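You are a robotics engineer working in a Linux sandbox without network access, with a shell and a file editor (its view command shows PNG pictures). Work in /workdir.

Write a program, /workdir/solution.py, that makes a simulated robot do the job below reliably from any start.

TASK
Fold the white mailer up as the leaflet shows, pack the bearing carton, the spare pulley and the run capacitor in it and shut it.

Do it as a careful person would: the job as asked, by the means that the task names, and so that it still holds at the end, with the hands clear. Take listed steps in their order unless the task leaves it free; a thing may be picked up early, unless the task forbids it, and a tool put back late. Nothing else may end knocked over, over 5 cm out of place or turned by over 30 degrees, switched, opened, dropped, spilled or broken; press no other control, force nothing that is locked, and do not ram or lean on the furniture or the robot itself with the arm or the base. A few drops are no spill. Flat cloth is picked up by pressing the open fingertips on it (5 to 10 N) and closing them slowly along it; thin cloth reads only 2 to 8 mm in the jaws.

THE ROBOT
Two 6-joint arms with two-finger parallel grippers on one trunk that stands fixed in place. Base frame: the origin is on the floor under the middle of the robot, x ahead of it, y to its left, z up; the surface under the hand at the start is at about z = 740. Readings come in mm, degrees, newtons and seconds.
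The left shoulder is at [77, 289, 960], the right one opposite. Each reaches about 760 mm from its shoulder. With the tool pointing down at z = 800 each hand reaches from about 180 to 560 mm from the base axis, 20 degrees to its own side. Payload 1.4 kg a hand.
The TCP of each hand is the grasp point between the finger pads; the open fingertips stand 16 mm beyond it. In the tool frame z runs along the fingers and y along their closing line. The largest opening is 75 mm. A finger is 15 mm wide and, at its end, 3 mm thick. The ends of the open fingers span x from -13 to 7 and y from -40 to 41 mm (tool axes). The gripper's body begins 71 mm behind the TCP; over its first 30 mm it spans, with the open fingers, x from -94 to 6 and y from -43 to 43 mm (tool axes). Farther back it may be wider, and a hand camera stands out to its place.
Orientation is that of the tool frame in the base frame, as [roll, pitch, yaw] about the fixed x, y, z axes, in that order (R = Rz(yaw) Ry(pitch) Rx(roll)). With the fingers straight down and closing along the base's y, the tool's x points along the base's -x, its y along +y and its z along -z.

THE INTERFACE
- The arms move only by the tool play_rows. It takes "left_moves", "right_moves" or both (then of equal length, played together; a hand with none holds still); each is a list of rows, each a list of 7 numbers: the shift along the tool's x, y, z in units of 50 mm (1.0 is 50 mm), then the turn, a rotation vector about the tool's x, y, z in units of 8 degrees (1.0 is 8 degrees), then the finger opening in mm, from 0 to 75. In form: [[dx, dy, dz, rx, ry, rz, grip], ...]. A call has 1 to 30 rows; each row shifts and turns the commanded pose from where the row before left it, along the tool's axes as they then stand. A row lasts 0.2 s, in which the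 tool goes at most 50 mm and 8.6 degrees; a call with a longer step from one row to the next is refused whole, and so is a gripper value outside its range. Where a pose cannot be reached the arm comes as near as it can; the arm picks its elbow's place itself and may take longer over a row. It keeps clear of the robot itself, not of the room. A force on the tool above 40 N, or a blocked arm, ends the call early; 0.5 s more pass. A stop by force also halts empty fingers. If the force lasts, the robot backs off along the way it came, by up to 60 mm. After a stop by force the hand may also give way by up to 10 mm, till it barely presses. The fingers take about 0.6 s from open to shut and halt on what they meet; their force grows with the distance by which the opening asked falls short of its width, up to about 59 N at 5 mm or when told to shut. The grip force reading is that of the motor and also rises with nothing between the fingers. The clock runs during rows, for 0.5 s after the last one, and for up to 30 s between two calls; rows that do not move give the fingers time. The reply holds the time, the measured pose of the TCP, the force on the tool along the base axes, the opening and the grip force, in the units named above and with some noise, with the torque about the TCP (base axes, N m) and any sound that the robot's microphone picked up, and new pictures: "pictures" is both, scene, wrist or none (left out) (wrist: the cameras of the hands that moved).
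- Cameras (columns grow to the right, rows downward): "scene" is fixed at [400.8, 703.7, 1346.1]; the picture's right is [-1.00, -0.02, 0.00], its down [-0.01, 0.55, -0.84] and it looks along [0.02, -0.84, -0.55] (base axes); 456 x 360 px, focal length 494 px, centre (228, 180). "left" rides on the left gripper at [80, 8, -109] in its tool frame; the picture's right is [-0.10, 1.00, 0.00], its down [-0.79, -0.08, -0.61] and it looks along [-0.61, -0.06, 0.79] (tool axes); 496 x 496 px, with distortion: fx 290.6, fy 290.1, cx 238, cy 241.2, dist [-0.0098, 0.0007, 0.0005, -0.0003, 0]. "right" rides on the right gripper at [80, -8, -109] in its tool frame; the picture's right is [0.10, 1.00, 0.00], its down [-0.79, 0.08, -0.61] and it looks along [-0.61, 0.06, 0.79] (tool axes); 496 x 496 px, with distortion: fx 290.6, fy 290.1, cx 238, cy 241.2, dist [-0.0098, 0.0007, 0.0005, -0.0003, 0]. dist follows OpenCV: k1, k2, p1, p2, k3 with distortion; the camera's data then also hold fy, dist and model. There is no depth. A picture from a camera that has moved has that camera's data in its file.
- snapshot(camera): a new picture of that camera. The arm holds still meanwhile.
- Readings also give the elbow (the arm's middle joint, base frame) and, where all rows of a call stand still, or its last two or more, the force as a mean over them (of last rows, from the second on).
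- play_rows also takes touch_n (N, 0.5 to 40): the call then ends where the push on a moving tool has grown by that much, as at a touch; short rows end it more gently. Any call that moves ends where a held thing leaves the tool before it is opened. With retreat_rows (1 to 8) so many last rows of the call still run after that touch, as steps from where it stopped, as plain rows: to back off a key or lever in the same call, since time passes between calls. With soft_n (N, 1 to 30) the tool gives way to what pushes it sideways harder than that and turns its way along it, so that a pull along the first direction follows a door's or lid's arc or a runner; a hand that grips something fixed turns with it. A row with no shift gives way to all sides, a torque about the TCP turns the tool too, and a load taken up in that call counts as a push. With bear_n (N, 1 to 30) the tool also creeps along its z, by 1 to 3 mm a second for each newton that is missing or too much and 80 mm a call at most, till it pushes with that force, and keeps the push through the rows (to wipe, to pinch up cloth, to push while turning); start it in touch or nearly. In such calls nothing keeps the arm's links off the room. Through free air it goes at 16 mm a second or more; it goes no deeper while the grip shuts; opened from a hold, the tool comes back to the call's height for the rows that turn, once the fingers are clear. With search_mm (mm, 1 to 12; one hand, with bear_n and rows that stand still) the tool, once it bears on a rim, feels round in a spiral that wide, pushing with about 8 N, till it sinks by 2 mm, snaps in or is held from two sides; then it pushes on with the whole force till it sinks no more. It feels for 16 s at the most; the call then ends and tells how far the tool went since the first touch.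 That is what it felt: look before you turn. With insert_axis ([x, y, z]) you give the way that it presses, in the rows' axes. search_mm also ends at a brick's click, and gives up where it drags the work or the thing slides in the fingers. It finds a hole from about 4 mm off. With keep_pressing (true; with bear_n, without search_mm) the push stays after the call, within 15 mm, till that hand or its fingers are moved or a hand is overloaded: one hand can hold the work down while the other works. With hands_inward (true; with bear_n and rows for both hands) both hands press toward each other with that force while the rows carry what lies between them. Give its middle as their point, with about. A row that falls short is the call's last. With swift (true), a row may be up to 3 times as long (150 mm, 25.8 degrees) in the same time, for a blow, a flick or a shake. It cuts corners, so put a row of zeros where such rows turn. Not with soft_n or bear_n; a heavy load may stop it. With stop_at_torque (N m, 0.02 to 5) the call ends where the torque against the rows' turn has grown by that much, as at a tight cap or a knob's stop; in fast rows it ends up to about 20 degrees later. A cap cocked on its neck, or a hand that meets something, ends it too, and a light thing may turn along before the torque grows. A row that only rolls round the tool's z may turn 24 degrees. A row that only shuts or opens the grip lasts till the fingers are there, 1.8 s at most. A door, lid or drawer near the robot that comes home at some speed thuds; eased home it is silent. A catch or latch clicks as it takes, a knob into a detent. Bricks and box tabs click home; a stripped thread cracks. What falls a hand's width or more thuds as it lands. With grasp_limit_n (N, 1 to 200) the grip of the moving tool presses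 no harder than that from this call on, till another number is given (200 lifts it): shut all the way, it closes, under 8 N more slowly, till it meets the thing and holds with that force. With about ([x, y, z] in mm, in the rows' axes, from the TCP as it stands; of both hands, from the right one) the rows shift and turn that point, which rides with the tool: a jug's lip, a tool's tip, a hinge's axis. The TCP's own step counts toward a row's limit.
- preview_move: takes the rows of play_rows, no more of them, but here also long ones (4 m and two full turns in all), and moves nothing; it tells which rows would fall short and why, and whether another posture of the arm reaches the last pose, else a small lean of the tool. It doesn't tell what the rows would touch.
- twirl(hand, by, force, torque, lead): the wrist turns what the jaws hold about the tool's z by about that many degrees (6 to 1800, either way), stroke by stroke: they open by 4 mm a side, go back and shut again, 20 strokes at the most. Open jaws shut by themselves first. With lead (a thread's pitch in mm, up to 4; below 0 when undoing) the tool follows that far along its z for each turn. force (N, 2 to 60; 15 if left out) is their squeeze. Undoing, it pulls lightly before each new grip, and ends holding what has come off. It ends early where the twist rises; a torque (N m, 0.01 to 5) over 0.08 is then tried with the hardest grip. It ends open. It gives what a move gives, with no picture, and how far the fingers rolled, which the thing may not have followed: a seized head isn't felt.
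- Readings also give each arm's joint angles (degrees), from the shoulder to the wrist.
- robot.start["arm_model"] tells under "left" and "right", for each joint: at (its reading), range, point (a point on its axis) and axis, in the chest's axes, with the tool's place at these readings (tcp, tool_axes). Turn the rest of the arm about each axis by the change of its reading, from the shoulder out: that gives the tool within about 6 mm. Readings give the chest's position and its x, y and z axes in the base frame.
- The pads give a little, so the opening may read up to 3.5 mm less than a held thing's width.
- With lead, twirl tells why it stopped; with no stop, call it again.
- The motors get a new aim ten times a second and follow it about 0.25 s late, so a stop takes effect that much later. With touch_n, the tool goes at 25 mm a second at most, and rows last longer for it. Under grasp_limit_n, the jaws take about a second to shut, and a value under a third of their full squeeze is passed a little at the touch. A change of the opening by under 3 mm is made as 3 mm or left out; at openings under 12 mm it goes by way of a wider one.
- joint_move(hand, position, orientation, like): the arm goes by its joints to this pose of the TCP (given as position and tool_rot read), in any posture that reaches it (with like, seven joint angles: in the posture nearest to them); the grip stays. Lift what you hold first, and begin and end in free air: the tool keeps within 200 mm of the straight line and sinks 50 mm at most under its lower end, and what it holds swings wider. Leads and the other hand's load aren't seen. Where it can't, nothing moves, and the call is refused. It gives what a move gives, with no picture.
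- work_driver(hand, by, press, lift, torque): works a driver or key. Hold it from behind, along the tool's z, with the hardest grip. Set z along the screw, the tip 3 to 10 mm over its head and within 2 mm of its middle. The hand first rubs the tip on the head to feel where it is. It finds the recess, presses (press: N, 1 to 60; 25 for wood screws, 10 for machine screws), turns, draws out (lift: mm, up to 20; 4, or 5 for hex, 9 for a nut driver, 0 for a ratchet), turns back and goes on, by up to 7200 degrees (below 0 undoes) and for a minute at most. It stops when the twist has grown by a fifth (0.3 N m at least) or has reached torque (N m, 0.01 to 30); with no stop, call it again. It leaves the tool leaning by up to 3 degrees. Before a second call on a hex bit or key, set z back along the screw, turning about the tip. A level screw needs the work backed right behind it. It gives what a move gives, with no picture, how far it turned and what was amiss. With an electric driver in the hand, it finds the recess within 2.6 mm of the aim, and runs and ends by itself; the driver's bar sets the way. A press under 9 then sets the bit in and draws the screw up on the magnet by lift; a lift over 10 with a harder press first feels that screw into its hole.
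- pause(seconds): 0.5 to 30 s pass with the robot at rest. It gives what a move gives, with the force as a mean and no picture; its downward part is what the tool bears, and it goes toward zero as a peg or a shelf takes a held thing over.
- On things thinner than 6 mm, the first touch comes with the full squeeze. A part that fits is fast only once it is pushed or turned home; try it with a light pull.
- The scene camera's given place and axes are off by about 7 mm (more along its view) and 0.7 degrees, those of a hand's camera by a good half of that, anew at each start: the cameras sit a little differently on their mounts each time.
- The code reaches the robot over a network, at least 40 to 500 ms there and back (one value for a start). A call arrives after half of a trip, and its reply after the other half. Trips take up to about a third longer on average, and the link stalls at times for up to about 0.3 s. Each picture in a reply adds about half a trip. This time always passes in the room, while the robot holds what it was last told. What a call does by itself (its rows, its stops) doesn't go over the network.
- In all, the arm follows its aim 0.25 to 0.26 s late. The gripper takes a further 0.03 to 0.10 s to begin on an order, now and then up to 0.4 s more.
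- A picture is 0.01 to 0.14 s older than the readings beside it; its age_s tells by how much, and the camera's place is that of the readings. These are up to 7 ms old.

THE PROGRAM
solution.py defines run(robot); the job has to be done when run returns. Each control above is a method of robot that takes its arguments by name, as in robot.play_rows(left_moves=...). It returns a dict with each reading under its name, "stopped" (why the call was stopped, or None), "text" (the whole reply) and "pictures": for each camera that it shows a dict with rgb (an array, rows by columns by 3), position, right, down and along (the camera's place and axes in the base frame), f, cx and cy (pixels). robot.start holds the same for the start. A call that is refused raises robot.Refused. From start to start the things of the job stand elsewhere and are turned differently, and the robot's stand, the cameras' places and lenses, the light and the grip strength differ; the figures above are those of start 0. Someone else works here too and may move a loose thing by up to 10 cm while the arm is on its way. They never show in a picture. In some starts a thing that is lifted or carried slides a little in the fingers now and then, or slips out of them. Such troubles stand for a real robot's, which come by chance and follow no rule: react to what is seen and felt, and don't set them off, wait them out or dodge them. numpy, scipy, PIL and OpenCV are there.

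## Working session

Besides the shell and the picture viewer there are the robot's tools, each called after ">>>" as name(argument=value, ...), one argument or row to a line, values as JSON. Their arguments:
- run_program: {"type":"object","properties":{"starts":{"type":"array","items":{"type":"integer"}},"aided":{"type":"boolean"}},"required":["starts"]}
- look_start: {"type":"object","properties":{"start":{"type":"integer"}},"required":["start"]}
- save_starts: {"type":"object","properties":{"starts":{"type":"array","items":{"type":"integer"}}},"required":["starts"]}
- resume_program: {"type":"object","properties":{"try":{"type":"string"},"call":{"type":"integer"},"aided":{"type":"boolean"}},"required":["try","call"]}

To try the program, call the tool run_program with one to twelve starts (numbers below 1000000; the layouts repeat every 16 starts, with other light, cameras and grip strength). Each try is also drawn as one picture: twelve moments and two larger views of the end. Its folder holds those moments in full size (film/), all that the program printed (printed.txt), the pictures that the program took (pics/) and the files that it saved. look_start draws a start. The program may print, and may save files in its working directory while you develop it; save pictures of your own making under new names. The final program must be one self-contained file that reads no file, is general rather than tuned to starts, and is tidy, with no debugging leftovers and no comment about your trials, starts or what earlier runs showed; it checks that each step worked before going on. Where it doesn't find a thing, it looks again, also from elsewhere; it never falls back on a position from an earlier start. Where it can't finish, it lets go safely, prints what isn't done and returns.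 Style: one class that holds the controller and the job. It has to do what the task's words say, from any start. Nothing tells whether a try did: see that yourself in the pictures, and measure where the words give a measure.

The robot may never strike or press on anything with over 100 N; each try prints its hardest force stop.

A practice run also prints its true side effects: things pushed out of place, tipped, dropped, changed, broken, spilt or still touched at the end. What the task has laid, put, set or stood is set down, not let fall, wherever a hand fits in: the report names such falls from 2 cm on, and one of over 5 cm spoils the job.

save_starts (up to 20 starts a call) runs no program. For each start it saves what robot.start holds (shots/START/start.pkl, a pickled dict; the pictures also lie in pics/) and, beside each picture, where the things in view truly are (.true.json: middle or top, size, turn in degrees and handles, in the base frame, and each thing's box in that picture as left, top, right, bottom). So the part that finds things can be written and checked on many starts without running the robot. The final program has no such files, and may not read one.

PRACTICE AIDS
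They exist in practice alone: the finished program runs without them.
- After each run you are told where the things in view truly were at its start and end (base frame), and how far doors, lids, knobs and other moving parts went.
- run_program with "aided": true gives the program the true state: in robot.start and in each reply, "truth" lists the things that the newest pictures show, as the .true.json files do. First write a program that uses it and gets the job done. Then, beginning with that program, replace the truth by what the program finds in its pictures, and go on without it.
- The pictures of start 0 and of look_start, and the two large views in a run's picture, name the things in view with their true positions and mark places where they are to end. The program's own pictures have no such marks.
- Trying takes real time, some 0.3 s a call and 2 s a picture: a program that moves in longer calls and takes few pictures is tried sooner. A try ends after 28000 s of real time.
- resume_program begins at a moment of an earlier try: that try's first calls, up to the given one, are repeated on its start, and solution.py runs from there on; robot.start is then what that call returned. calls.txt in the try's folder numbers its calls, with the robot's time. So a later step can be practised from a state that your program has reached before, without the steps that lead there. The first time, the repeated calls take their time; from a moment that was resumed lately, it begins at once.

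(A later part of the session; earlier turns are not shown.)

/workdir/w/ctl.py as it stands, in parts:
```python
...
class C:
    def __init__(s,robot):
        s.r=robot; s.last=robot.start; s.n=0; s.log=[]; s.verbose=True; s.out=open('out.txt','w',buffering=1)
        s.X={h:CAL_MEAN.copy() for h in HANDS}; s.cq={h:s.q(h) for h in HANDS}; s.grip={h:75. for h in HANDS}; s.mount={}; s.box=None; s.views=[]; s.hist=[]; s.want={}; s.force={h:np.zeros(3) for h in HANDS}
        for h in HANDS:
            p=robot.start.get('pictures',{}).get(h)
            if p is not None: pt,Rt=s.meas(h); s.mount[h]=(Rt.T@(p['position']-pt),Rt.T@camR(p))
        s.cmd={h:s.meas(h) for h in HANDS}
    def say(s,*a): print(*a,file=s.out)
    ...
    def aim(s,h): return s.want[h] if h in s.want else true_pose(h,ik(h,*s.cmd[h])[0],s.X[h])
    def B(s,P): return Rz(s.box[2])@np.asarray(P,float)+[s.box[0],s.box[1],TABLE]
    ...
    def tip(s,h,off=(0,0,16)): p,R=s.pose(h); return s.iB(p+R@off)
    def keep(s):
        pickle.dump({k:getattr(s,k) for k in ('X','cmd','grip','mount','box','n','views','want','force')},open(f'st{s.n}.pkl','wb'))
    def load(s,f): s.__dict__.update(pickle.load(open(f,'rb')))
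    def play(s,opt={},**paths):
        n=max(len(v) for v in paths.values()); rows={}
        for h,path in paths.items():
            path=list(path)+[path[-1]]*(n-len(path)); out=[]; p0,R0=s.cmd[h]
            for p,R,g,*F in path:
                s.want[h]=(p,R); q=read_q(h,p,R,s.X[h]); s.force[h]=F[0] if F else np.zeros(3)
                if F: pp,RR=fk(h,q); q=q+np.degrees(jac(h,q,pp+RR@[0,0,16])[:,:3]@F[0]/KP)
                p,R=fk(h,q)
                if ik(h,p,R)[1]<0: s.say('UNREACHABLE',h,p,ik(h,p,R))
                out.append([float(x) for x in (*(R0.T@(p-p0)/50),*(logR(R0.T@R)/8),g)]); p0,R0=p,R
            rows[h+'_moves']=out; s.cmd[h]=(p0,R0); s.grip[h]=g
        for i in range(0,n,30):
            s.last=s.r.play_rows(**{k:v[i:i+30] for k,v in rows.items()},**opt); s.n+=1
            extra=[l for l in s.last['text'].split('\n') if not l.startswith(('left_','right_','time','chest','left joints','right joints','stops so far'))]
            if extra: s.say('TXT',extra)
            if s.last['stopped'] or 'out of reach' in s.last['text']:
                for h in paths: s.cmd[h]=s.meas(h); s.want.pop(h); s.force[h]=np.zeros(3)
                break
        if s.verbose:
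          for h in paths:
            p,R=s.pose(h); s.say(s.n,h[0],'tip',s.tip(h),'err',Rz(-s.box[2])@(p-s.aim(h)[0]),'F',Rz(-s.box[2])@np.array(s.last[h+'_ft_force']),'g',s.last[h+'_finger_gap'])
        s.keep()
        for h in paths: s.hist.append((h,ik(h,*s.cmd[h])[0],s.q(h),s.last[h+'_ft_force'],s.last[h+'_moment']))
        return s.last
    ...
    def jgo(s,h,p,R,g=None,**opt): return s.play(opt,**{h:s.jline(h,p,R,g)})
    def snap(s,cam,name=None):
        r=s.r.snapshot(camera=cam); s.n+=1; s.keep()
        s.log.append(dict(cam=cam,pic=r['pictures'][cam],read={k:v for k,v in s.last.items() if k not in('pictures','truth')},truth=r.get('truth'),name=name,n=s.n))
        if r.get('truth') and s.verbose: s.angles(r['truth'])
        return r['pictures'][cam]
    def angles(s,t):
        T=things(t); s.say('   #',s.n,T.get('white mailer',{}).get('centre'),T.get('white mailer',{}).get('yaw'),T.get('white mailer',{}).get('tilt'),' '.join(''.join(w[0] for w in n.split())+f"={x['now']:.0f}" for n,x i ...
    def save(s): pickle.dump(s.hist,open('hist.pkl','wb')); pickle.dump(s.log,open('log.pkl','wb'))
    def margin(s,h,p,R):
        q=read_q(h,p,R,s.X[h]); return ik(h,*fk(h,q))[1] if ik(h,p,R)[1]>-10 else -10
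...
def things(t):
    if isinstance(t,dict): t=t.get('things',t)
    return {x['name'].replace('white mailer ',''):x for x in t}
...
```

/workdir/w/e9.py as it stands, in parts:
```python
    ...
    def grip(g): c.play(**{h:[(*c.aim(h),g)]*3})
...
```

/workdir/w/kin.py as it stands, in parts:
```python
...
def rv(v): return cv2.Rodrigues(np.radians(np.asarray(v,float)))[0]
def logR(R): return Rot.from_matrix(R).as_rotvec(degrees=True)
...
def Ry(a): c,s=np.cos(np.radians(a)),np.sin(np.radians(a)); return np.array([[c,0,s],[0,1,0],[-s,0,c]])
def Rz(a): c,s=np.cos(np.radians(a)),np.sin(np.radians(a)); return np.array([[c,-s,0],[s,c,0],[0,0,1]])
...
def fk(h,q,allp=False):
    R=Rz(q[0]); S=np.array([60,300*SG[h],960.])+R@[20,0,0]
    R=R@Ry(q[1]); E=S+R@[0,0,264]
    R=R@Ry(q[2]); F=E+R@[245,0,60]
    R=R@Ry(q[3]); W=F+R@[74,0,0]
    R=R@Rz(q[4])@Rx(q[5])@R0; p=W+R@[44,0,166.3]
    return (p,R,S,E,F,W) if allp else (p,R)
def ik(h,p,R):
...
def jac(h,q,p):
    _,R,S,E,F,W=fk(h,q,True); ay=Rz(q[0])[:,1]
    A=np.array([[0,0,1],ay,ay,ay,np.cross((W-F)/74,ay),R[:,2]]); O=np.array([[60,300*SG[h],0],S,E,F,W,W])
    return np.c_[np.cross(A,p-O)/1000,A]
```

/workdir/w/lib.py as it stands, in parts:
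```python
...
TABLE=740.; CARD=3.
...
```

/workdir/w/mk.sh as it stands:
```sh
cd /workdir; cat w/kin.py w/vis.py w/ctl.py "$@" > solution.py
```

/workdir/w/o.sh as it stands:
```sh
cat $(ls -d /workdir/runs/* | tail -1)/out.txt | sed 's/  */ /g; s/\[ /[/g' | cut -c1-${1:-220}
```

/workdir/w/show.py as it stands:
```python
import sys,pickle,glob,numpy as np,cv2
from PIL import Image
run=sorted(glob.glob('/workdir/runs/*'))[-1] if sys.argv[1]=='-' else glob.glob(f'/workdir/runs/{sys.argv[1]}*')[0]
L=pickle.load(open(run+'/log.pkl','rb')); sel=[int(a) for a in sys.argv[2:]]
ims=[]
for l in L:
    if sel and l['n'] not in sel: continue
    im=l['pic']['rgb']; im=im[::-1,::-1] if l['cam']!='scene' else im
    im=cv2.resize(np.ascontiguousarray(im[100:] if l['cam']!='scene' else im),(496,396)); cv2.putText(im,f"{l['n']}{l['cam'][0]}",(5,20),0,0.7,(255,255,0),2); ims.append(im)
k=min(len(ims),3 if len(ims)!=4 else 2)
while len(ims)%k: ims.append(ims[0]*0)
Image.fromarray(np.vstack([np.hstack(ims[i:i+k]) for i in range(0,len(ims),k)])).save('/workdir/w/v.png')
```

View /workdir/w/v.png

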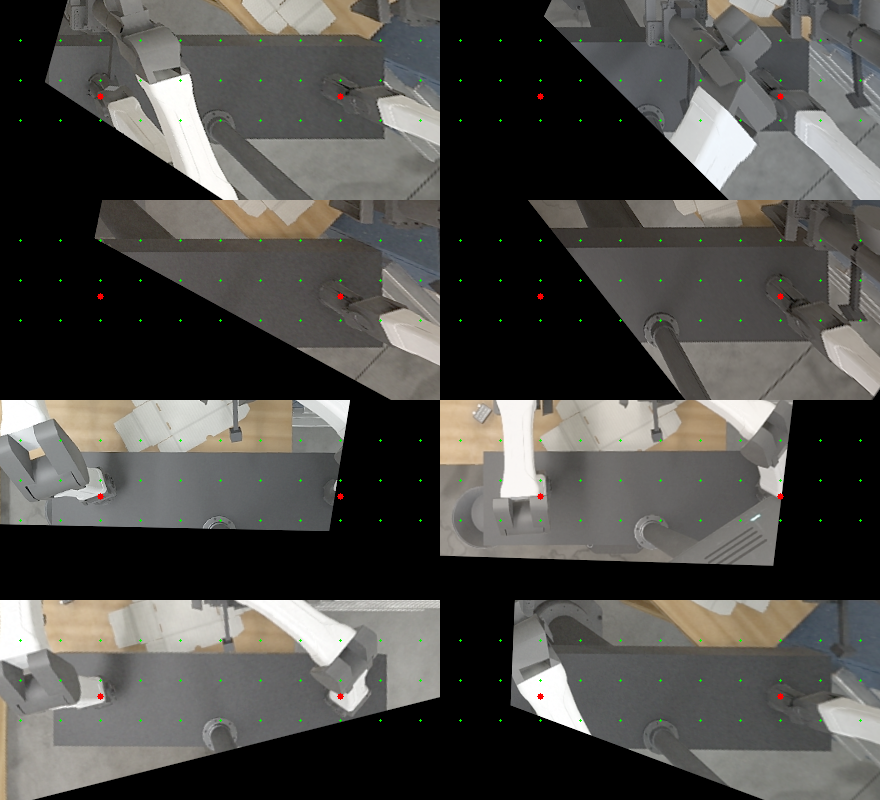

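View /workdir/w/ortho.png

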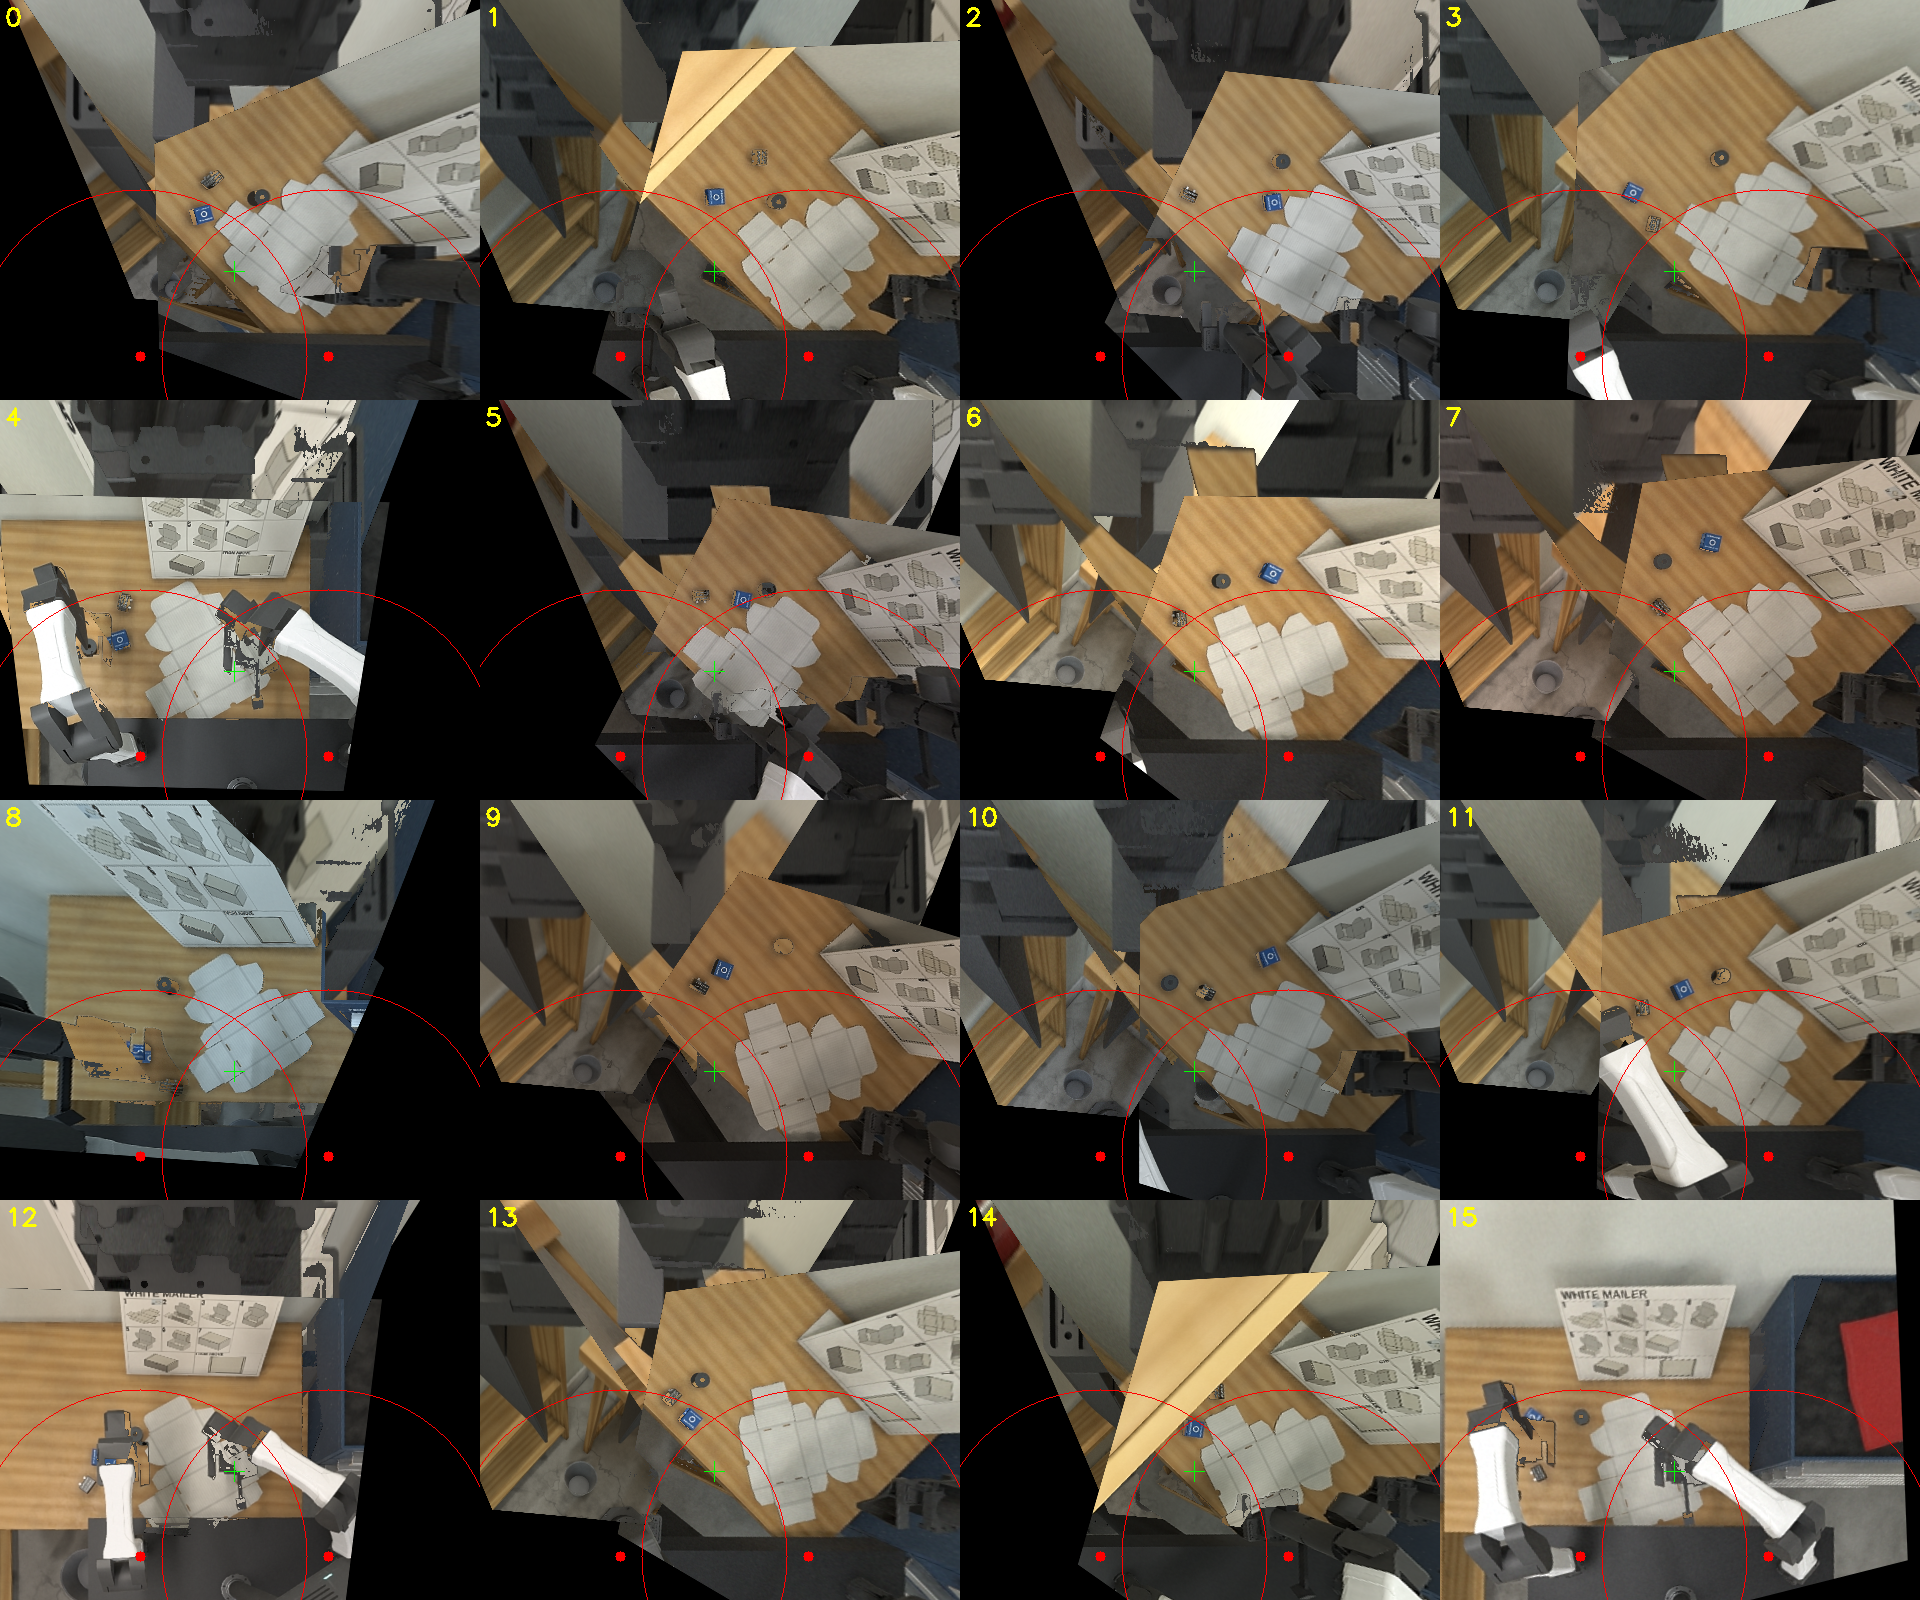

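```bash
cd /workdir
python3 - <<'E'
s=open('w/ctl.py').read()
s=s.replace("jac(h,q,pp+RR@[0,0,16])","jac(h,q,pp+RR@(F[1] if len(F)>1 else np.array([0,0,16])))")
s=s.replace("if ik(h,p,R)[1]<0: s.say('UNREACHABLE',h,p,ik(h,p,R))","if ik(h,p,R)[1]<0 and not warned: s.say('UNREACHABLE',h,p,ik(h,p,R)[0]); warned=True")
s=s.replace("rows={}\n","rows={}; warned=False\n")
s+='''
UP=np.array([0,0,1.]); Z3=np.zeros(3)
def body_pts(h,p,R,g=75):
    q=ik(h,p,R)[0]; _,_,S,E,F,W=fk(h,q,True)
    L=np.array([[x,y,z] for x in(-94,6) for y in(-43,43) for z in(-71,-101)]+[[x,y*(g/2+26),-55] for x in(-70,6) for y in(-1,1)]+[[80,0,-109],[-44,0,-130]])
    return np.r_[p+L@R.T,[W,F]],np.r_[np.zeros(12),18,32,40,40]
def clear(h,p,R,g=75):
    P,r=body_pts(h,p,R,g); d=np.maximum(np.abs(P-[60,0,875])-[120,410,22],0)
    return min((np.linalg.norm(d,axis=1)-r).min()-15,(P[:,2]-r).min()-TABLE)
def score(c,h,W): return min(min(c.margin(h,w[0],w[1]),clear(h,w[0],w[1],w[2])/2) for w in W)
def interp(keys,step=8,astep=5,fstep=3,gstep=8):
    out=[]
    for a,b in zip(keys,keys[1:]):
        w=logR(a[1].T@b[1]); n=int(max(1,*np.ceil([np.linalg.norm(b[0]-a[0])/step,np.linalg.norm(w)/astep,np.linalg.norm(b[3]-a[3])/fstep,abs(b[2]-a[2])/gstep])))
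        for t in np.arange(1,n+1)/n: out.append((a[0]+(b[0]-a[0])*t,a[1]@rv(w*t),a[2]+(b[2]-a[2])*t,a[3]+(b[3]-a[3])*t,b[4]))
    return out
def cur(c,h,g=None): return (*c.aim(h),c.grip[h] if g is None else g,c.force[h],np.array([0,0,16.]))
def run_keys(c,h,keys,shut=False,g0=None,hold=0,step=8,**opt):
    P=interp([cur(c,h,g0)]+keys,step); P+=P[-1:]*hold
    if shut: P=[(p,R,0,F,o) for p,R,g,F,o in P]
    return c.play(opt,**{h:P})
class Crease:
    def __init__(s,c,o,er,flip,psi): s.c=c; s.o=np.array(o,float); s.er=np.array(er,float); s.flip=flip; s.psi=psi; s.ax=np.cross(s.er,UP)
    def key(s,r,z,phi,g,P=0,mid=False):
        """inner fingertip at (r,z), rolled by phi"""
        c=s.c; x=s.flip*s.ax; R=np.c_[x,np.cross(-UP,x),-UP]; sg=np.sign(R[:,1]@s.er); R=Rz(c.box[2])@rv(s.ax*phi)@R@Ry(s.psi)
        off=np.array([-3+7*np.clip(s.psi/-5,-1,1),-sg*(g/2+3*np.clip(phi/10,0,1)),16])
        return (c.B(s.o+s.er*r+UP*z)-R@off,R,g,-UP*P,off*[1,0 if mid else 1,1])
def see(c,h,m=''):
    c.snap(h); G=c.last[h+'_finger_gap']; c.say(m,'gap',G,c.last[h+'_grasp_force'],'tips',c.tip(h,(-3,G/2,16)),c.tip(h,(-3,-G/2,16)),'F',Rz(-c.box[2])@c.last[h+'_ft_force']); c.angles(c.log[-1]['truth'])
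    return things(c.log[-1]['truth'])
'''
open('w/ctl.py','w').write(s)
E
cat > w/e10.py <<'E'
def pick_crease(c,h,o,er,spots):
    best=None
    for t in spots:
      for flip in (1,-1):
        for psi in (0,10,-10,20,-20):
            K=Crease(c,np.array(o)+t*np.cross(er,UP),er,flip,psi)
            sc=min(score(c,h,[K.key(-8,3,-2,75),K.key(-8,3,45,62),K.key(-65,3,35,75),K.key(-65,3,35,10)]),12)-abs(psi)*0.3
            if best is None or sc>best[0]: best=(sc,K,t,flip,psi)
    c.say('pick',best[0],best[2:]); return best[1]
def ratchet(c,h,K,L,a0,name,top=45,G=12,P=18):
    ex,ez=L*np.cos(np.radians(a0))+1.5*np.sin(np.radians(a0)),L*np.sin(np.radians(a0))
    d=75-ex-4; phi0=-2.3 if a0<7 else 0 if a0<14 else 3
    run_keys(c,h,[K.key(-d,ez+15,phi0,75),K.key(-d,4,phi0,75),K.key(-d,3,phi0,75,P,mid=a0<7)])
    g=71; run_keys(c,h,[K.key(-d,3,phi0,g,P,mid=a0<7)],shut=True,grasp_limit_n=G); c.play(**{h:[(*K.key(-d,3,phi0,g,P,mid=a0<7)[:2],0,-UP*P)]}); see(c,h,'shut')
    g=c.last[h+'_finger_gap']; d=max(g-ex,0); s=ez-g*np.sin(np.radians(phi0))
    def gap(phi):
        gs=np.arange(5,g+0.1,0.5); cs,sn=np.cos(np.radians(phi)),np.sin(np.radians(phi))
        return gs[np.argmin(abs(np.hypot(gs*cs-s*sn-d,gs*sn+s*cs)-L))]
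    for a,b in ((phi0,20),(20,top)):
        run_keys(c,h,[K.key(-d,3,p,gap(p),P) for p in np.linspace(a,b,6)[1:]],shut=True,g0=gap(a)); see(c,h,f'roll {b} d {d:.0f} pred {gap(b)}')
    run_keys(c,h,[K.key(-d,3,p,gap(p),P) for p in np.linspace(top,min(top,25),4)[1:]],shut=True,g0=gap(top))
    run_keys(c,h,[K.key(-d,3,20,75,P),K.key(-d,6,10,75,0),K.key(-d,45,5,75,0)],g0=gap(25))
    return see(c,h,'rest').get(name,{}).get('now',0)
def run(robot):
    c=C(robot); c.load('/workdir/runs/004_start0/st35.pkl'); h='right'; c.verbose=False
    K=pick_crease(c,h,[0,-59,0],[0,-1,0],(-65,-40,40,65))
    c.jgo(h,*K.key(-8,60,0,75)[:3]); a=0
    for i in range(3): a=ratchet(c,h,K,62.6,a,'front wall')
    c.save()
E
sh w/mk.sh w/e10.py
```

```text
(no output)
```

>>> resume_program(
  try="004_start0",
  call=35,
  aided=true,
)

```text
start 0: the program ran to its end; ended at 104 s after 34 calls; force stops 0; side effects: none; picture: runs/016_start0/film.png
truly, at the start (base frame, mm): white mailer middle [374.0, -138.0, 741.0], turned -129.0 degrees; bearing carton middle [509.0, 118.0, 749.0], turned 107.0 degrees; white mailer inside top [377.0, -140.0, 743.0], turned -129.0 degrees; spare pulley middle [564.0, -58.0, 749.0], turned -30.0 degrees; run capacitor middle [620.0, 89.0, 750.0], turned -49.0 degrees; white mailer right outer wall middle [296.0, -235.0, 741.0], turned to -0.0 degrees (shut 90.0, open 0.0); white mailer back wall middle [445.0, -195.0, 741.0], turned to -0.0 degrees (shut 90.0, open 0.0); white mailer left front ear middle [378.0, 9.0, 741.0], turned to -0.0 degrees (shut 90.0, open 0.0); white mailer right back ear middle [371.0, -284.0, 741.0], turned to 0.0 degrees (shut 90.0, open 0.0); white mailer right wall top middle [274.0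, -262.0, 741.0], turned to 0.0 degrees (shut 90.0, open 0.0); white mailer front wall middle [304.0, -81.0, 741.0], turned to 0.0 degrees (shut 90.0, open 0.0); white mailer right front ear middle [232.0, -172.0, 741.0], turned to -0.0 degrees (shut 90.0, open 0.0); white mailer right inner wall middle [252.0, -289.0, 741.0], turned to 0.0 degrees (shut 90.0, open 0.0); white mailer left outer wall middle [453.0, -40.0, 741.0], turned to -0.0 degrees (shut 90.0, open 0.0); white mailer lid middle [514.0, -250.0, 741.0], turned to -0.0 degrees (shut 90.0, open 0.0); white mailer right lid wing middle [448.0, -333.0, 741.0], turned to 0.0 degrees (shut 90.0, open 0.0)
truly, at the end (base frame, mm): white mailer middle [369.0, -136.0, 742.0], turned -129.0 degrees; bearing carton middle [509.0, 118.0, 749.0], turned 107.0 degrees; white mailer inside top [372.0, -139.0, 743.0], turned -129.0 degrees; spare pulley middle [564.0, -58.0, 749.0], turned -30.0 degrees; run capacitor middle [620.0, 89.0, 750.0], turned -49.0 degrees; white mailer front wall middle [299.0, -80.0, 745.0], turned to 6.1 degrees (shut 90.0, open 0.0); white mailer right front ear middle [227.0, -171.0, 745.0], turned to 0.1 degrees (shut 90.0, open 0.0); white mailer right outer wall middle [290.0, -233.0, 742.0], turned to 0.3 degrees (shut 90.0, open 0.0); white mailer right wall top middle [268.0, -261.0, 742.0], turned to -0.1 degrees (shut 90.0, open 0.0); white mailer left front ear middle [372.0, 10.0, 745.0], turned to 0.0 degrees (shut 90.0, open 0.0); white mailer right inner wall middle [247.0, -287.0, 742.0], turned to -0.0 degrees (shut 90.0, open 0.0); white mailer back wall middle [439.0, -193.0, 742.0], turned to -0.1 degrees (shut 90.0, open 0.0); white mailer left outer wall middle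 [447.0, -39.0, 742.0], turned to 0.2 degrees (shut 90.0, open 0.0); white mailer right back ear middle [365.0, -282.0, 742.0], turned to 0.0 degrees (shut 90.0, open 0.0); white mailer left wall top middle [469.0, -12.0, 742.0], turned to -0.1 degrees (shut 90.0, open 0.0); white mailer left back ear middle [511.0, -102.0, 742.0], turned to 0.1 degrees (shut 90.0, open 0.0)
truly, parts that move: white mailer right outer wall turns from 90 (shut) to 0 (open) degrees: -0 at the start, -0 to 0.3 on the way, 0.3 at the end; white mailer back wall turns from 90 (shut) to 0 (open) degrees: -0 at the start, -1 to -0 on the way, -0.1 at the end; white mailer left front ear turns from 90 (shut) to 0 (open) degrees: -0 at the start, -0 to -0 on the way, 0 at the end; white mailer right back ear turns from 90 (shut) to 0 (open) degrees: 0 at the start, 0 to 0 on the way, 0 at the end; white mailer right wall top turns from 90 (shut) to 0 (open) degrees: 0 at the start, -0.1 to 0 on the way, -0.1 at the end; white mailer front wall turns from 90 (shut) to 0 (open) degrees: 0 at the start, 0 to 7 on the way, 6.1 at the end; white mailer right front ear turns from 90 (shut) to 0 (open) degrees: -0 at the start, -0 to 0.1 on the way, 0.1 at the end; white mailer right inner wall turns from 90 (shut) to 0 (open) degrees: 0 at the start, 0 to 0 on the way, -0 at the end
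```

```bash
cd /workdir; sh w/o.sh; python3 w/show.py -
```

```text
pick 12.0 (-40, -1, 0)
shut gap 69.6 10.3 tips [38.6 -122.5 0.5] [38.8 -53. 3.3] F [-0.7 -0.8 19.2]
 # 40 [373.0, -137.0, 741.0] -129.0 0 
roll 20 d 7 pred 69.0 gap 40.8 0.1 tips [37.9 -97.4 16.9] [36.6 -58.7 4.3] F [-1.2 1.5 16.8]
 # 42 [372.0, -136.0, 741.0] -129.0 0 fw=3
roll 45 d 7 pred 67.0 gap 0.0 26.7 tips [34.8 -61.6 3.6] [34.8 -61.6 3.6] F [-1.8 2.7 11.3]
 # 44 [370.0, -133.0, 742.0] -129.0 0 fw=3
rest gap 74.4 0.0 tips [40.5 -128.9 49.9] [40.6 -54.8 42.6] F [-1.5 0.1 -1.1]
 # 47 [370.0, -134.0, 742.0] -129.0 0 fw=3
shut gap 47.7 5.6 tips [36.7 -116.7 3.4] [37. -69. 3.6] F [0. -0.9 21.4]
 # 51 [371.0, -135.0, 742.0] -129.0 0 bw=-1
roll 20 d 0 pred 47.5 gap 0.0 42.1 tips [35.1 -76.9 4.1] [35.1 -76.9 4.1] F [-0.5 4. 15.9]
 # 53 [368.0, -132.0, 742.0] -129.0 1 bw=-1 fw=1
roll 45 d 0 pred 47.5 gap 0.0 41.1 tips [34.7 -73.4 2.6] [34.7 -73.4 2.6] F [-1.3 1.6 11.6]
 # 55 [368.0, -132.0, 742.0] -129.0 1 bw=-1 fw=1
rest gap 75.0 0.1 tips [41. -136.2 48.3] [41. -61.5 41.3] F [-1.4 0.8 0.1]
 # 58 [372.0, -139.0, 742.0] -129.0 0 fw=3
shut gap 67.8 13.5 tips [38.6 -123.2 0.7] [38.6 -55.5 3.5] F [-0.1 -1.9 20.5]
 # 62 [370.0, -138.0, 742.0] -129.0 0 fw=3
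roll 20 d 5 pred 67.0 gap 57.0 0.1 tips [38. -112.1 22.7] [37.2 -58.3 4.1] F [0.5 -0.6 18.8]
 # 64 [372.0, -139.0, 742.0] -129.0 0 fw=7
roll 45 d 5 pred 65.5 gap 18.0 0.2 tips [36.5 -75.1 16. ] [35.2 -61.8 4. ] F [-0.5 -0.7 7.5]
 # 66 [371.0, -137.0, 742.0] -129.0 0 fw=7
rest gap 74.7 0.0 tips [39.8 -130.3 49. ] [40. -55.9 42.1] F [-1.8 -0.5 -1.2]
 # 69 [369.0, -136.0, 742.0] -129.0 0 fw=6
```

```bash
cd /workdir; cat >> w/ctl.py <<'E'
def track(c,T):
    m=T.get('white mailer')
    if m is None: return
    now=np.r_[m['centre'][:2],m['yaw']]
    if getattr(c,'ref',None) is None: c.ref=c.box-now
    c.box=now+c.ref
def look(c,h):
    c.snap(h); T=things(c.log[-1]['truth']); track(c,T); return T
def wait(c,h,n=3,g=None,**opt): return c.play(opt,**{h:[cur(c,h,g)]*n})
def pick_crease(c,h,o,er,spots,psis=(0,10,-10,20,-20)):
    best=None
    for t in spots:
      for flip in (1,-1):
        for psi in psis:
            K=Crease(c,np.array(o)+t*np.cross(er,UP),er,flip,psi)
            sc=min(score(c,h,[K.key(-8,3,-2,75),K.key(-8,3,45,62),K.key(-65,3,35,75),K.key(-65,3,35,10)]),12)-abs(psi)*0.3
            if best is None or sc>best[0]: best=(sc,K,t,flip,psi)
    c.say('pick',best[0],best[2:]); return best[1]
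E
python3 - <<'E'
s=open('/workdir/w/ctl.py').read()
s=s.replace("'want','force')}","'want','force','ref')}").replace("s.box=None;","s.box=None; s.ref=None;")
s=s.replace("    return things(c.log[-1]['truth'])\n","    T=things(c.log[-1]['truth']); track(c,T); return T\n")
s=s.replace("def key(s,r,z,phi,g,P=0,mid=False):","def key(s,r,z,phi,g,P=0,N2=0):").replace("off*[1,0 if mid else 1,1])","off*[1,1-2*N2/max(P,1e-6),1])")
open('/workdir/w/ctl.py','w').write(s)
E
cat > w/e11.py <<'E'
def run(robot):
    c=C(robot); c.load('/workdir/runs/004_start0/st35.pkl'); h='right'; c.verbose=False; c.ref=c.box-[374,-138,-129]
    K=pick_crease(c,h,[0,-59,0],[0,-1,0],(-40,),(0,))
    c.jgo(h,*K.key(-8,40,0,75)[:3]); d=8
    def st(m):
        G=c.last[h+'_finger_gap']; a,b=c.tip(h,(-3,G/2,16)),c.tip(h,(-3,-G/2,16)); return f"{m} g {G} f {c.last[h+'_grasp_force']} t2 {a[1:]} t1 {b[1:]} F {(Rz(-c.box[2])@c.last[h+'_ft_force'])[1:]} |"
    for P0,N2,G,P,n in ((6,3,8,15,4),(17,2.5,12,17,4),(12,6,8,12,8),(25,3,18,25,4),(17,2.5,12,17,1),(17,5,14,17,4),(17,2.5,8,17,4),(25,5,14,25,8)):
        K.psi=0; s=''
        run_keys(c,h,[K.key(-d,15,-2.3,75),K.key(-d,4,-2.3,75),K.key(-d,3,-2.3,75,P0,N2)],hold=1); s+=st('down')
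        wait(c,h,1,0,grasp_limit_n=G); wait(c,h,3); s+=st('shut'); g=c.last[h+'_finger_gap']; dd=d-(75-g)/2
        run_keys(c,h,[K.key(-dd,3,-2.3,g,P,N2)]+[K.key(-dd,3,p,g,P) for p in np.linspace(-2.3,4,n+1)[1:]]+[K.key(-dd,3,12,g,P)],shut=True,g0=g); s+=st('roll')
        T=look(c,h); c.say((P0,N2,G,P,n),s,T['front wall']['now'])
        run_keys(c,h,[K.key(-dd,3,12,75,8),K.key(-d,12,3,75),K.key(0,12,0,50),K.key(0,3,0,50,8,6),K.key(0,15,0,50),K.key(-d,20,-2.3,75)],g0=g)
        T=look(c,h); c.say('   ',T['front wall']['now'],T['white mailer']['centre'])
    c.save()
E
sh w/mk.sh w/e11.py
```

```text
(no output)
```

>>> resume_program(
  try="004_start0",
  call=35,
  aided=true,
)

```text
start 0: the program ran to its end; ended at 157 s after 57 calls; force stops 0; side effects: none; picture: runs/017_start0/film.png
truly, at the start (base frame, mm): white mailer middle [374.0, -138.0, 741.0], turned -129.0 degrees; bearing carton middle [509.0, 118.0, 749.0], turned 107.0 degrees; white mailer inside top [377.0, -140.0, 743.0], turned -129.0 degrees; spare pulley middle [564.0, -58.0, 749.0], turned -30.0 degrees; run capacitor middle [620.0, 89.0, 750.0], turned -49.0 degrees; white mailer right outer wall middle [296.0, -235.0, 741.0], turned to -0.0 degrees (shut 90.0, open 0.0); white mailer back wall middle [445.0, -195.0, 741.0], turned to -0.0 degrees (shut 90.0, open 0.0); white mailer left front ear middle [378.0, 9.0, 741.0], turned to -0.0 degrees (shut 90.0, open 0.0); white mailer right back ear middle [371.0, -284.0, 741.0], turned to 0.0 degrees (shut 90.0, open 0.0); white mailer right wall top middle [274.0, -262.0, 741.0], turned to 0.0 degrees (shut 90.0, open 0.0); white mailer front wall middle [304.0, -81.0, 741.0], turned to 0.0 degrees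 (shut 90.0, open 0.0); white mailer right front ear middle [232.0, -172.0, 741.0], turned to -0.0 degrees (shut 90.0, open 0.0); white mailer right inner wall middle [252.0, -289.0, 741.0], turned to 0.0 degrees (shut 90.0, open 0.0); white mailer left outer wall middle [453.0, -40.0, 741.0], turned to -0.0 degrees (shut 90.0, open 0.0); white mailer lid middle [514.0, -250.0, 741.0], turned to -0.0 degrees (shut 90.0, open 0.0); white mailer right lid wing middle [448.0, -333.0, 741.0], turned to 0.0 degrees (shut 90.0, open 0.0)
truly, at the end (base frame, mm): white mailer middle [364.0, -129.0, 742.0], turned -130.0 degrees; bearing carton middle [509.0, 118.0, 749.0], turned 107.0 degrees; white mailer inside top [367.0, -132.0, 743.0], turned -130.0 degrees; spare pulley middle [564.0, -58.0, 749.0], turned -30.0 degrees; run capacitor middle [620.0, 89.0, 750.0], turned -49.0 degrees; white mailer front wall middle [295.0, -71.0, 742.0], turned to 0.0 degrees (shut 90.0, open 0.0); white mailer right front ear middle [221.0, -160.0, 742.0], turned to 0.1 degrees (shut 90.0, open 0.0); white mailer right outer wall middle [283.0, -225.0, 742.0], turned to 0.3 degrees (shut 90.0, open 0.0); white mailer right wall top middle [260.0, -251.0, 742.0], turned to -0.0 degrees (shut 90.0, open 0.0); white mailer left front ear middle [371.0, 17.0, 742.0], turned to 0.0 degrees (shut 90.0, open 0.0); white mailer right inner wall middle [238.0, -277.0, 742.0], turned to -0.0 degrees (shut 90.0, open 0.0); white mailer back wall middle [433.0, -188.0, 742.0], turned to -0.0 degrees (shut 90.0, open 0.0); white mailer left outer wall middle [445.0, -34.0, 742.0], turned to 0.1 degrees (shut 90.0, open 0.0); white mailer right back ear middle [357.0, -276.0, 742.0], turned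 to 0.1 degrees (shut 90.0, open 0.0); white mailer left wall top middle [467.0, -8.0, 742.0], turned to -0.1 degrees (shut 90.0, open 0.0); white mailer left back ear middle [507.0, -99.0, 742.0], turned to 0.1 degrees (shut 90.0, open 0.0)
truly, parts that move: white mailer right outer wall turns from 90 (shut) to 0 (open) degrees: -0 at the start, -0 to 0.3 on the way, 0.3 at the end; white mailer back wall turns from 90 (shut) to 0 (open) degrees: -0 at the start, -0 to -0 on the way, -0 at the end; white mailer left front ear turns from 90 (shut) to 0 (open) degrees: -0 at the start, -0 to -0 on the way, 0 at the end; white mailer right back ear turns from 90 (shut) to 0 (open) degrees: 0 at the start, 0 to 0.1 on the way, 0.1 at the end; white mailer right wall top turns from 90 (shut) to 0 (open) degrees: 0 at the start, 0 to 0 on the way, -0 at the end; white mailer front wall turns from 90 (shut) to 0 (open) degrees: 0 at the start, 0 to 13.9 on the way, 0 at the end; white mailer right front ear turns from 90 (shut) to 0 (open) degrees: -0 at the start, -0 to 0.1 on the way, 0.1 at the end; white mailer right inner wall turns from 90 (shut) to 0 (open) degrees: 0 at the start, 0 to 0 on the way, -0 at the end
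```

```bash
cd /workdir; sh w/o.sh 300
```

```text
pick 12.0 (-40, -1, 0)
(6, 3, 8, 15, 4) down g 75.0 f 0.0 t2 [-126. 0.7] t1 [-51.1 3.7] F [-0.4 6.8] |shut g 59.7 f 5.7 t2 [-119.4 1.7] t1 [-59.7 4. ] F [-0.8 6.8] |roll g 59.7 f 5.9 t2 [-117.8 14.8] t1 [-59.1 3.9] F [-1.7 16. ] | 13.2
 0.0 [375.0, -138.0, 742.0]
(17, 2.5, 12, 17, 4) down g 74.7 f 0.1 t2 [-126.4 0.8] t1 [-51.8 3.5] F [-0.4 20.5] |shut g 67.5 f 12.2 t2 [-122.5 0.7] t1 [-55. 3.5] F [0.1 19.4] |roll g 66.9 f 8.5 t2 [-120. 16.] t1 [-54.1 4.1] F [-0.8 19.9] | 13.9
 0.0 [374.0, -137.0, 742.0]
(12, 6, 8, 12, 8) down g 75.0 f 0.1 t2 [-126. 0.7] t1 [-51.1 3.8] F [-0.7 14.4] |shut g 66.0 f 5.1 t2 [-121.7 1. ] t1 [-55.8 3.7] F [-1.6 12.2] |roll g 39.9 f 0.0 t2 [-105.2 11.3] t1 [-66. 4.] F [1.1 8.6] | 0.1
 0.0 [372.0, -136.0, 742.0]
(25, 3, 18, 25, 4) down g 74.7 f 0.1 t2 [-126.7 0.8] t1 [-52. 3.3] F [-0.3 27.2] |shut g 66.3 f 14.9 t2 [-122.9 0.8] t1 [-56.6 3.6] F [-1.3 25.7] |roll g 65.7 f 15.6 t2 [-120.9 15.7] t1 [-56.3 3.8] F [-1.8 27.3] | 13.9
 0.0 [371.0, -134.0, 742.0]
(17, 2.5, 12, 17, 1) down g 75.0 f 0.1 t2 [-127.7 0.9] t1 [-52.7 3.6] F [0.3 18.3] |shut g 67.5 f 11.1 t2 [-122.7 0.8] t1 [-55.2 3.5] F [-1.6 17.4] |roll g 67.2 f 8.2 t2 [-120.7 15.9] t1 [-54.6 4.2] F [-0.9 15.5] | 13.8
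 0.0 [369.0, -133.0, 742.0]
(17, 5, 14, 17, 4) down g 74.7 f 0.1 t2 [-126.9 0.7] t1 [-52.3 3.4] F [-0.6 17.9] |shut g 67.8 f 12.1 t2 [-123. 0.7] t1 [-55.3 3.4] F [-0.7 17.1] |roll g 67.2 f 9.8 t2 [-120.7 15.7] t1 [-54.5 3.9] F [-2.2 16.6] | 13.7
 0.0 [367.0, -132.0, 742.0]
(17, 2.5, 8, 17, 4) down g 74.7 f 0.0 t2 [-127.8 0.7] t1 [-53.1 3.4] F [-0.4 18.2] |shut g 68.1 f 5.9 t2 [-122.9 0.8] t1 [-54.9 3.5] F [-1.4 16.6] |roll g 65.1 f 7.9 t2 [-119.9 15.7] t1 [-55.9 4. ] F [-0.3 17.3] | 13.5
 0.0 [366.0, -131.0, 742.0]
(25, 5, 14, 25, 8) down g 75.0 f 0.0 t2 [-127.6 0.7] t1 [-52.7 3.3] F [-0.1 26.5] |shut g 68.4 f 13.6 t2 [-122.8 0.7] t1 [-54.5 3.4] F [-1.5 24.7] |roll g 67.8 f 9.7 t2 [-121.1 15.7] t1 [-54.3 3.9] F [-1.3 25.5] | 13.9
 0.0 [364.0, -129.0, 742.0]
```

```bash
cd /workdir
cat >> w/ctl.py <<'E'
def ratchet(c,h,K,L,a0,name,top=45,G=14,P=20,dbg=False):
    ex,ez=L*np.cos(np.radians(a0))+1.5*np.sin(np.radians(a0)),L*np.sin(np.radians(a0))
    d=75-ex-4.5; phi0=-2.3 if a0<7 else 0 if a0<14 else 2; N2=2.5*(a0<7)
    run_keys(c,h,[K.key(-d,ez+15,phi0,75),K.key(-d,4,phi0,75),K.key(-d,3,phi0,75,P,N2)],hold=1)
    wait(c,h,1,0,grasp_limit_n=G); wait(c,h,2)
    if dbg: see(c,h,'shut')
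    g=c.last[h+'_finger_gap']; d=max(g-ex,0); s=ez-g*np.sin(np.radians(phi0))
    def gap(phi):
        gs=np.arange(5,g+0.1,0.5); cs,sn=np.cos(np.radians(phi)),np.sin(np.radians(phi))
        return gs[np.argmin(abs(np.hypot(gs*cs-s*sn-d,gs*sn+s*cs)-L))]
    for a,b in ((phi0,25),(25,top)) if dbg else ((phi0,top),):
        run_keys(c,h,[K.key(-d,3,p,gap(p),P) for p in np.linspace(a,b,7)[1:]],shut=True,g0=gap(a)); see(c,h,f'roll {b} d {d:.0f} pred {gap(b)}')
    run_keys(c,h,[K.key(-d,3,p,gap(p),P) for p in np.linspace(top,min(top,25),4)[1:]],shut=True,g0=gap(top))
    run_keys(c,h,[K.key(-d,3,20,75,P),K.key(-d,6,10,75,0),K.key(-d,50,5,75,0)],g0=gap(25))
    return see(c,h,'rest').get(name,{}).get('now',0)
E
cat > w/e10.py <<'E'
def run(robot):
    c=C(robot); c.load('/workdir/runs/004_start0/st35.pkl'); h='right'; c.verbose=False; c.ref=c.box-[374,-138,-129]
    K=pick_crease(c,h,[0,-59,0],[0,-1,0],(-65,-40,40,65))
    c.jgo(h,*K.key(-8,60,0,75)[:3]); a=0
    for i in range(3): a=ratchet(c,h,K,62.6,a,'front wall',dbg=True)
    c.save()
E
sh w/mk.sh w/e10.py
```

```text
(no output)
```

>>> resume_program(
  try="004_start0",
  call=35,
  aided=true,
)

```text
start 0: the program ran to its end; ended at 105 s after 34 calls; force stops 0; side effects: none; picture: runs/018_start0/film.png
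truly, at the start (base frame, mm): white mailer middle [374.0, -138.0, 741.0], turned -129.0 degrees; bearing carton middle [509.0, 118.0, 749.0], turned 107.0 degrees; white mailer inside top [377.0, -140.0, 743.0], turned -129.0 degrees; spare pulley middle [564.0, -58.0, 749.0], turned -30.0 degrees; run capacitor middle [620.0, 89.0, 750.0], turned -49.0 degrees; white mailer right outer wall middle [296.0, -235.0, 741.0], turned to -0.0 degrees (shut 90.0, open 0.0); white mailer back wall middle [445.0, -195.0, 741.0], turned to -0.0 degrees (shut 90.0, open 0.0); white mailer left front ear middle [378.0, 9.0, 741.0], turned to -0.0 degrees (shut 90.0, open 0.0); white mailer right back ear middle [371.0, -284.0, 741.0], turned to 0.0 degrees (shut 90.0, open 0.0); white mailer right wall top middle [274.0, -262.0, 741.0], turned to 0.0 degrees (shut 90.0, open 0.0); white mailer front wall middle [304.0, -81.0, 741.0], turned to 0.0 degrees (shut 90.0, open 0.0); white mailer right front ear middle [232.0, -172.0, 741.0], turned to -0.0 degrees (shut 90.0, open 0.0); white mailer right inner wall middle [252.0, -289.0, 741.0], turned to 0.0 degrees (shut 90.0, open 0.0); white mailer left outer wall middle [453.0, -40.0, 741.0], turned to -0.0 degrees (shut 90.0, open 0.0); white mailer lid middle [514.0, -250.0, 741.0], turned to -0.0 degrees (shut 90.0, open 0.0); white mailer right lid wing middle [448.0, -333.0, 741.0], turned to 0.0 degrees (shut 90.0, open 0.0)
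truly, at the end (base frame, mm): white mailer middle [374.0, -136.0, 742.0], turned -129.0 degrees; bearing carton middle [509.0, 118.0, 749.0], turned 107.0 degrees; white mailer inside top [377.0, -139.0, 743.0], turned -129.0 degrees; spare pulley middle [564.0, -58.0, 749.0], turned -30.0 degrees; run capacitor middle [620.0, 89.0, 750.0], turned -49.0 degrees; white mailer front wall middle [307.0, -82.0, 757.0], turned to 29.1 degrees (shut 90.0, open 0.0); white mailer right front ear middle [234.0, -172.0, 756.0], turned to 0.0 degrees (shut 90.0, open 0.0); white mailer right outer wall middle [295.0, -233.0, 742.0], turned to 0.4 degrees (shut 90.0, open 0.0); white mailer right wall top middle [273.0, -260.0, 742.0], turned to -0.0 degrees (shut 90.0, open 0.0); white mailer left front ear middle [381.0, 8.0, 756.0], turned to -0.0 degrees (shut 90.0, open 0.0); white mailer right inner wall middle [251.0, -287.0, 742.0], turned to -0.0 degrees (shut 90.0, open 0.0); white mailer back wall middle [444.0, -193.0, 742.0], turned to -0.1 degrees (shut 90.0, open 0.0); white mailer left outer wall middle [453.0, -39.0, 742.0], turned to 0.3 degrees (shut 90.0, open 0.0); white mailer right back ear middle [370.0, -282.0, 742.0], turned to 0.0 degrees (shut 90.0, open 0.0); white mailer left wall top middle [475.0, -12.0, 742.0], turned to -0.1 degrees (shut 90.0, open 0.0); white mailer left back ear middle [516.0, -102.0, 742.0], turned to 0.2 degrees (shut 90.0, open 0.0)
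truly, parts that move: white mailer right outer wall turns from 90 (shut) to 0 (open) degrees: -0 at the start, -0 to 0.6 on the way, 0.4 at the end; white mailer back wall turns from 90 (shut) to 0 (open) degrees: -0 at the start, -0.2 to -0 on the way, -0.1 at the end; white mailer left front ear turns from 90 (shut) to 0 (open) degrees: -0 at the start, -0 to -0 on the way, -0 at the end; white mailer right back ear turns from 90 (shut) to 0 (open) degrees: 0 at the start, 0 to 0 on the way, 0 at the end; white mailer right wall top turns from 90 (shut) to 0 (open) degrees: 0 at the start, 0 to 0 on the way, -0 at the end; white mailer front wall turns from 90 (shut) to 0 (open) degrees: 0 at the start, 0 to 63.4 on the way, 29.1 at the end; white mailer right front ear turns from 90 (shut) to 0 (open) degrees: -0 at the start, -0 to -0 on the way, 0 at the end; white mailer right inner wall turns from 90 (shut) to 0 (open) degrees: 0 at the start, 0 to 0 on the way, -0 at the end
```

```bash
cd /workdir; sh w/o.sh 300
```

```text
pick 12.0 (-40, -1, 0)
shut gap 66.6 12.0 tips [39.1 -122.7 0.7] [39.1 -56.2 3.5] F [-1.7 -0.7 21.3]
 # 40 [373.0, -136.0, 742.0] -129.0 0 
roll 25 d 4 pred 66.0 gap 49.8 0.1 tips [39. -104. 23.8] [37.8 -58.3 4.2] F [0.6 1.4 19.4]
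 # 42 [373.0, -136.0, 742.0] -129.0 0 fw=7
roll 45 d 4 pred 65.0 gap 17.4 0.0 tips [37.7 -72.5 15.2] [36.5 -59.5 3.8] F [-0.6 2.2 13.9]
 # 44 [372.0, -135.0, 742.0] -129.0 0 fw=7
rest gap 74.7 0.1 tips [41.1 -132. 53.9] [40.6 -57.6 46.9] F [-0.4 1.3 -0.3]
 # 47 [371.0, -134.0, 742.0] -129.0 0 fw=5
shut gap 68.1 13.3 tips [39.5 -122.9 0.6] [39.7 -54.8 3.4] F [-0.9 -0.8 21.8]
 # 51 [369.0, -133.0, 742.0] -129.0 0 fw=5
roll 25 d 6 pred 66.5 gap 59.4 8.7 tips [38.4 -110.3 28.2] [37.6 -55.9 4.3] F [-0.9 -1. 21.7]
 # 53 [371.0, -134.0, 741.0] -129.0 0 fw=30
roll 45 d 6 pred 65.5 gap 59.4 9.6 tips [38.5 -98.4 44.5] [37. -55.7 3.2] F [-0.8 0.1 18.2]
 # 55 [371.0, -134.0, 741.0] -129.0 0 fw=51
rest gap 75.0 0.0 tips [41.6 -129.3 55. ] [41.2 -54.6 47.9] F [-1.5 0.2 -0.9]
 # 58 [371.0, -134.0, 742.0] -129.0 0 fw=18
shut gap 68.7 13.7 tips [39.1 -117.6 3.8] [39.1 -48.9 3.5] F [-0.2 -2.9 20.3]
 # 62 [371.0, -134.0, 741.0] -129.0 0 fw=18
roll 25 d 9 pred 67.0 gap 60.3 6.3 tips [38.8 -107.6 28.5] [37.7 -52.5 4.1] F [-2.7 -0.4 19.5]
 # 64 [373.0, -135.0, 741.0] -129.0 0 fw=44
roll 45 d 9 pred 64.0 gap 56.7 10.1 tips [38.5 -95. 43.5] [37.1 -54.7 3.5] F [-1.2 0.3 16.9]
 # 66 [374.0, -136.0, 741.0] -129.0 0 fw=63
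rest gap 74.7 0.2 tips [41. -126.4 54.2] [41.2 -52. 47.1] F [0. 0.4 -0.8]
 # 69 [374.0, -136.0, 742.0] -129.0 0 fw=29
```

```bash
cd /workdir; cat > w/e12.py <<'E'
def run(robot):
    c=C(robot); c.load('/workdir/runs/018_start0/st69.pkl'); h='right'; c.verbose=False; c.box=c.ref+[374,-136,-129]
    K=pick_crease(c,h,[0,-59,0],[0,-1,0],(-40,),(0,)); L=62.6; a0=29; P=22
    for G in (8,10):
        ex=L*np.cos(np.radians(a0))+1.5*np.sin(np.radians(a0)); d=75-ex-3
        run_keys(c,h,[K.key(-d,55,2,75),K.key(-d,4,2,75),K.key(-d,3,2,75,P)],hold=1)
        wait(c,h,1,0,grasp_limit_n=G); wait(c,h,2); see(c,h,f'shut d={d:.0f}')
        for phi in (12,24,36,45):
            g=c.last[h+'_finger_gap']
            run_keys(c,h,[K.key(-d,3,phi,max(g-5,5),P)],shut=True,g0=g,hold=2); see(c,h,f'roll {phi}')
            if c.last[h+'_finger_gap']<25: break
        g=c.last[h+'_finger_gap']
        run_keys(c,h,[K.key(-d,3,30,75,P),K.key(-d,6,15,75,0),K.key(-d,70,10,75,0)],g0=g)
        a0=see(c,h,'rest')['front wall']['now']
    c.save()
E
sh w/mk.sh w/e12.py
```

```text
(no output)
```

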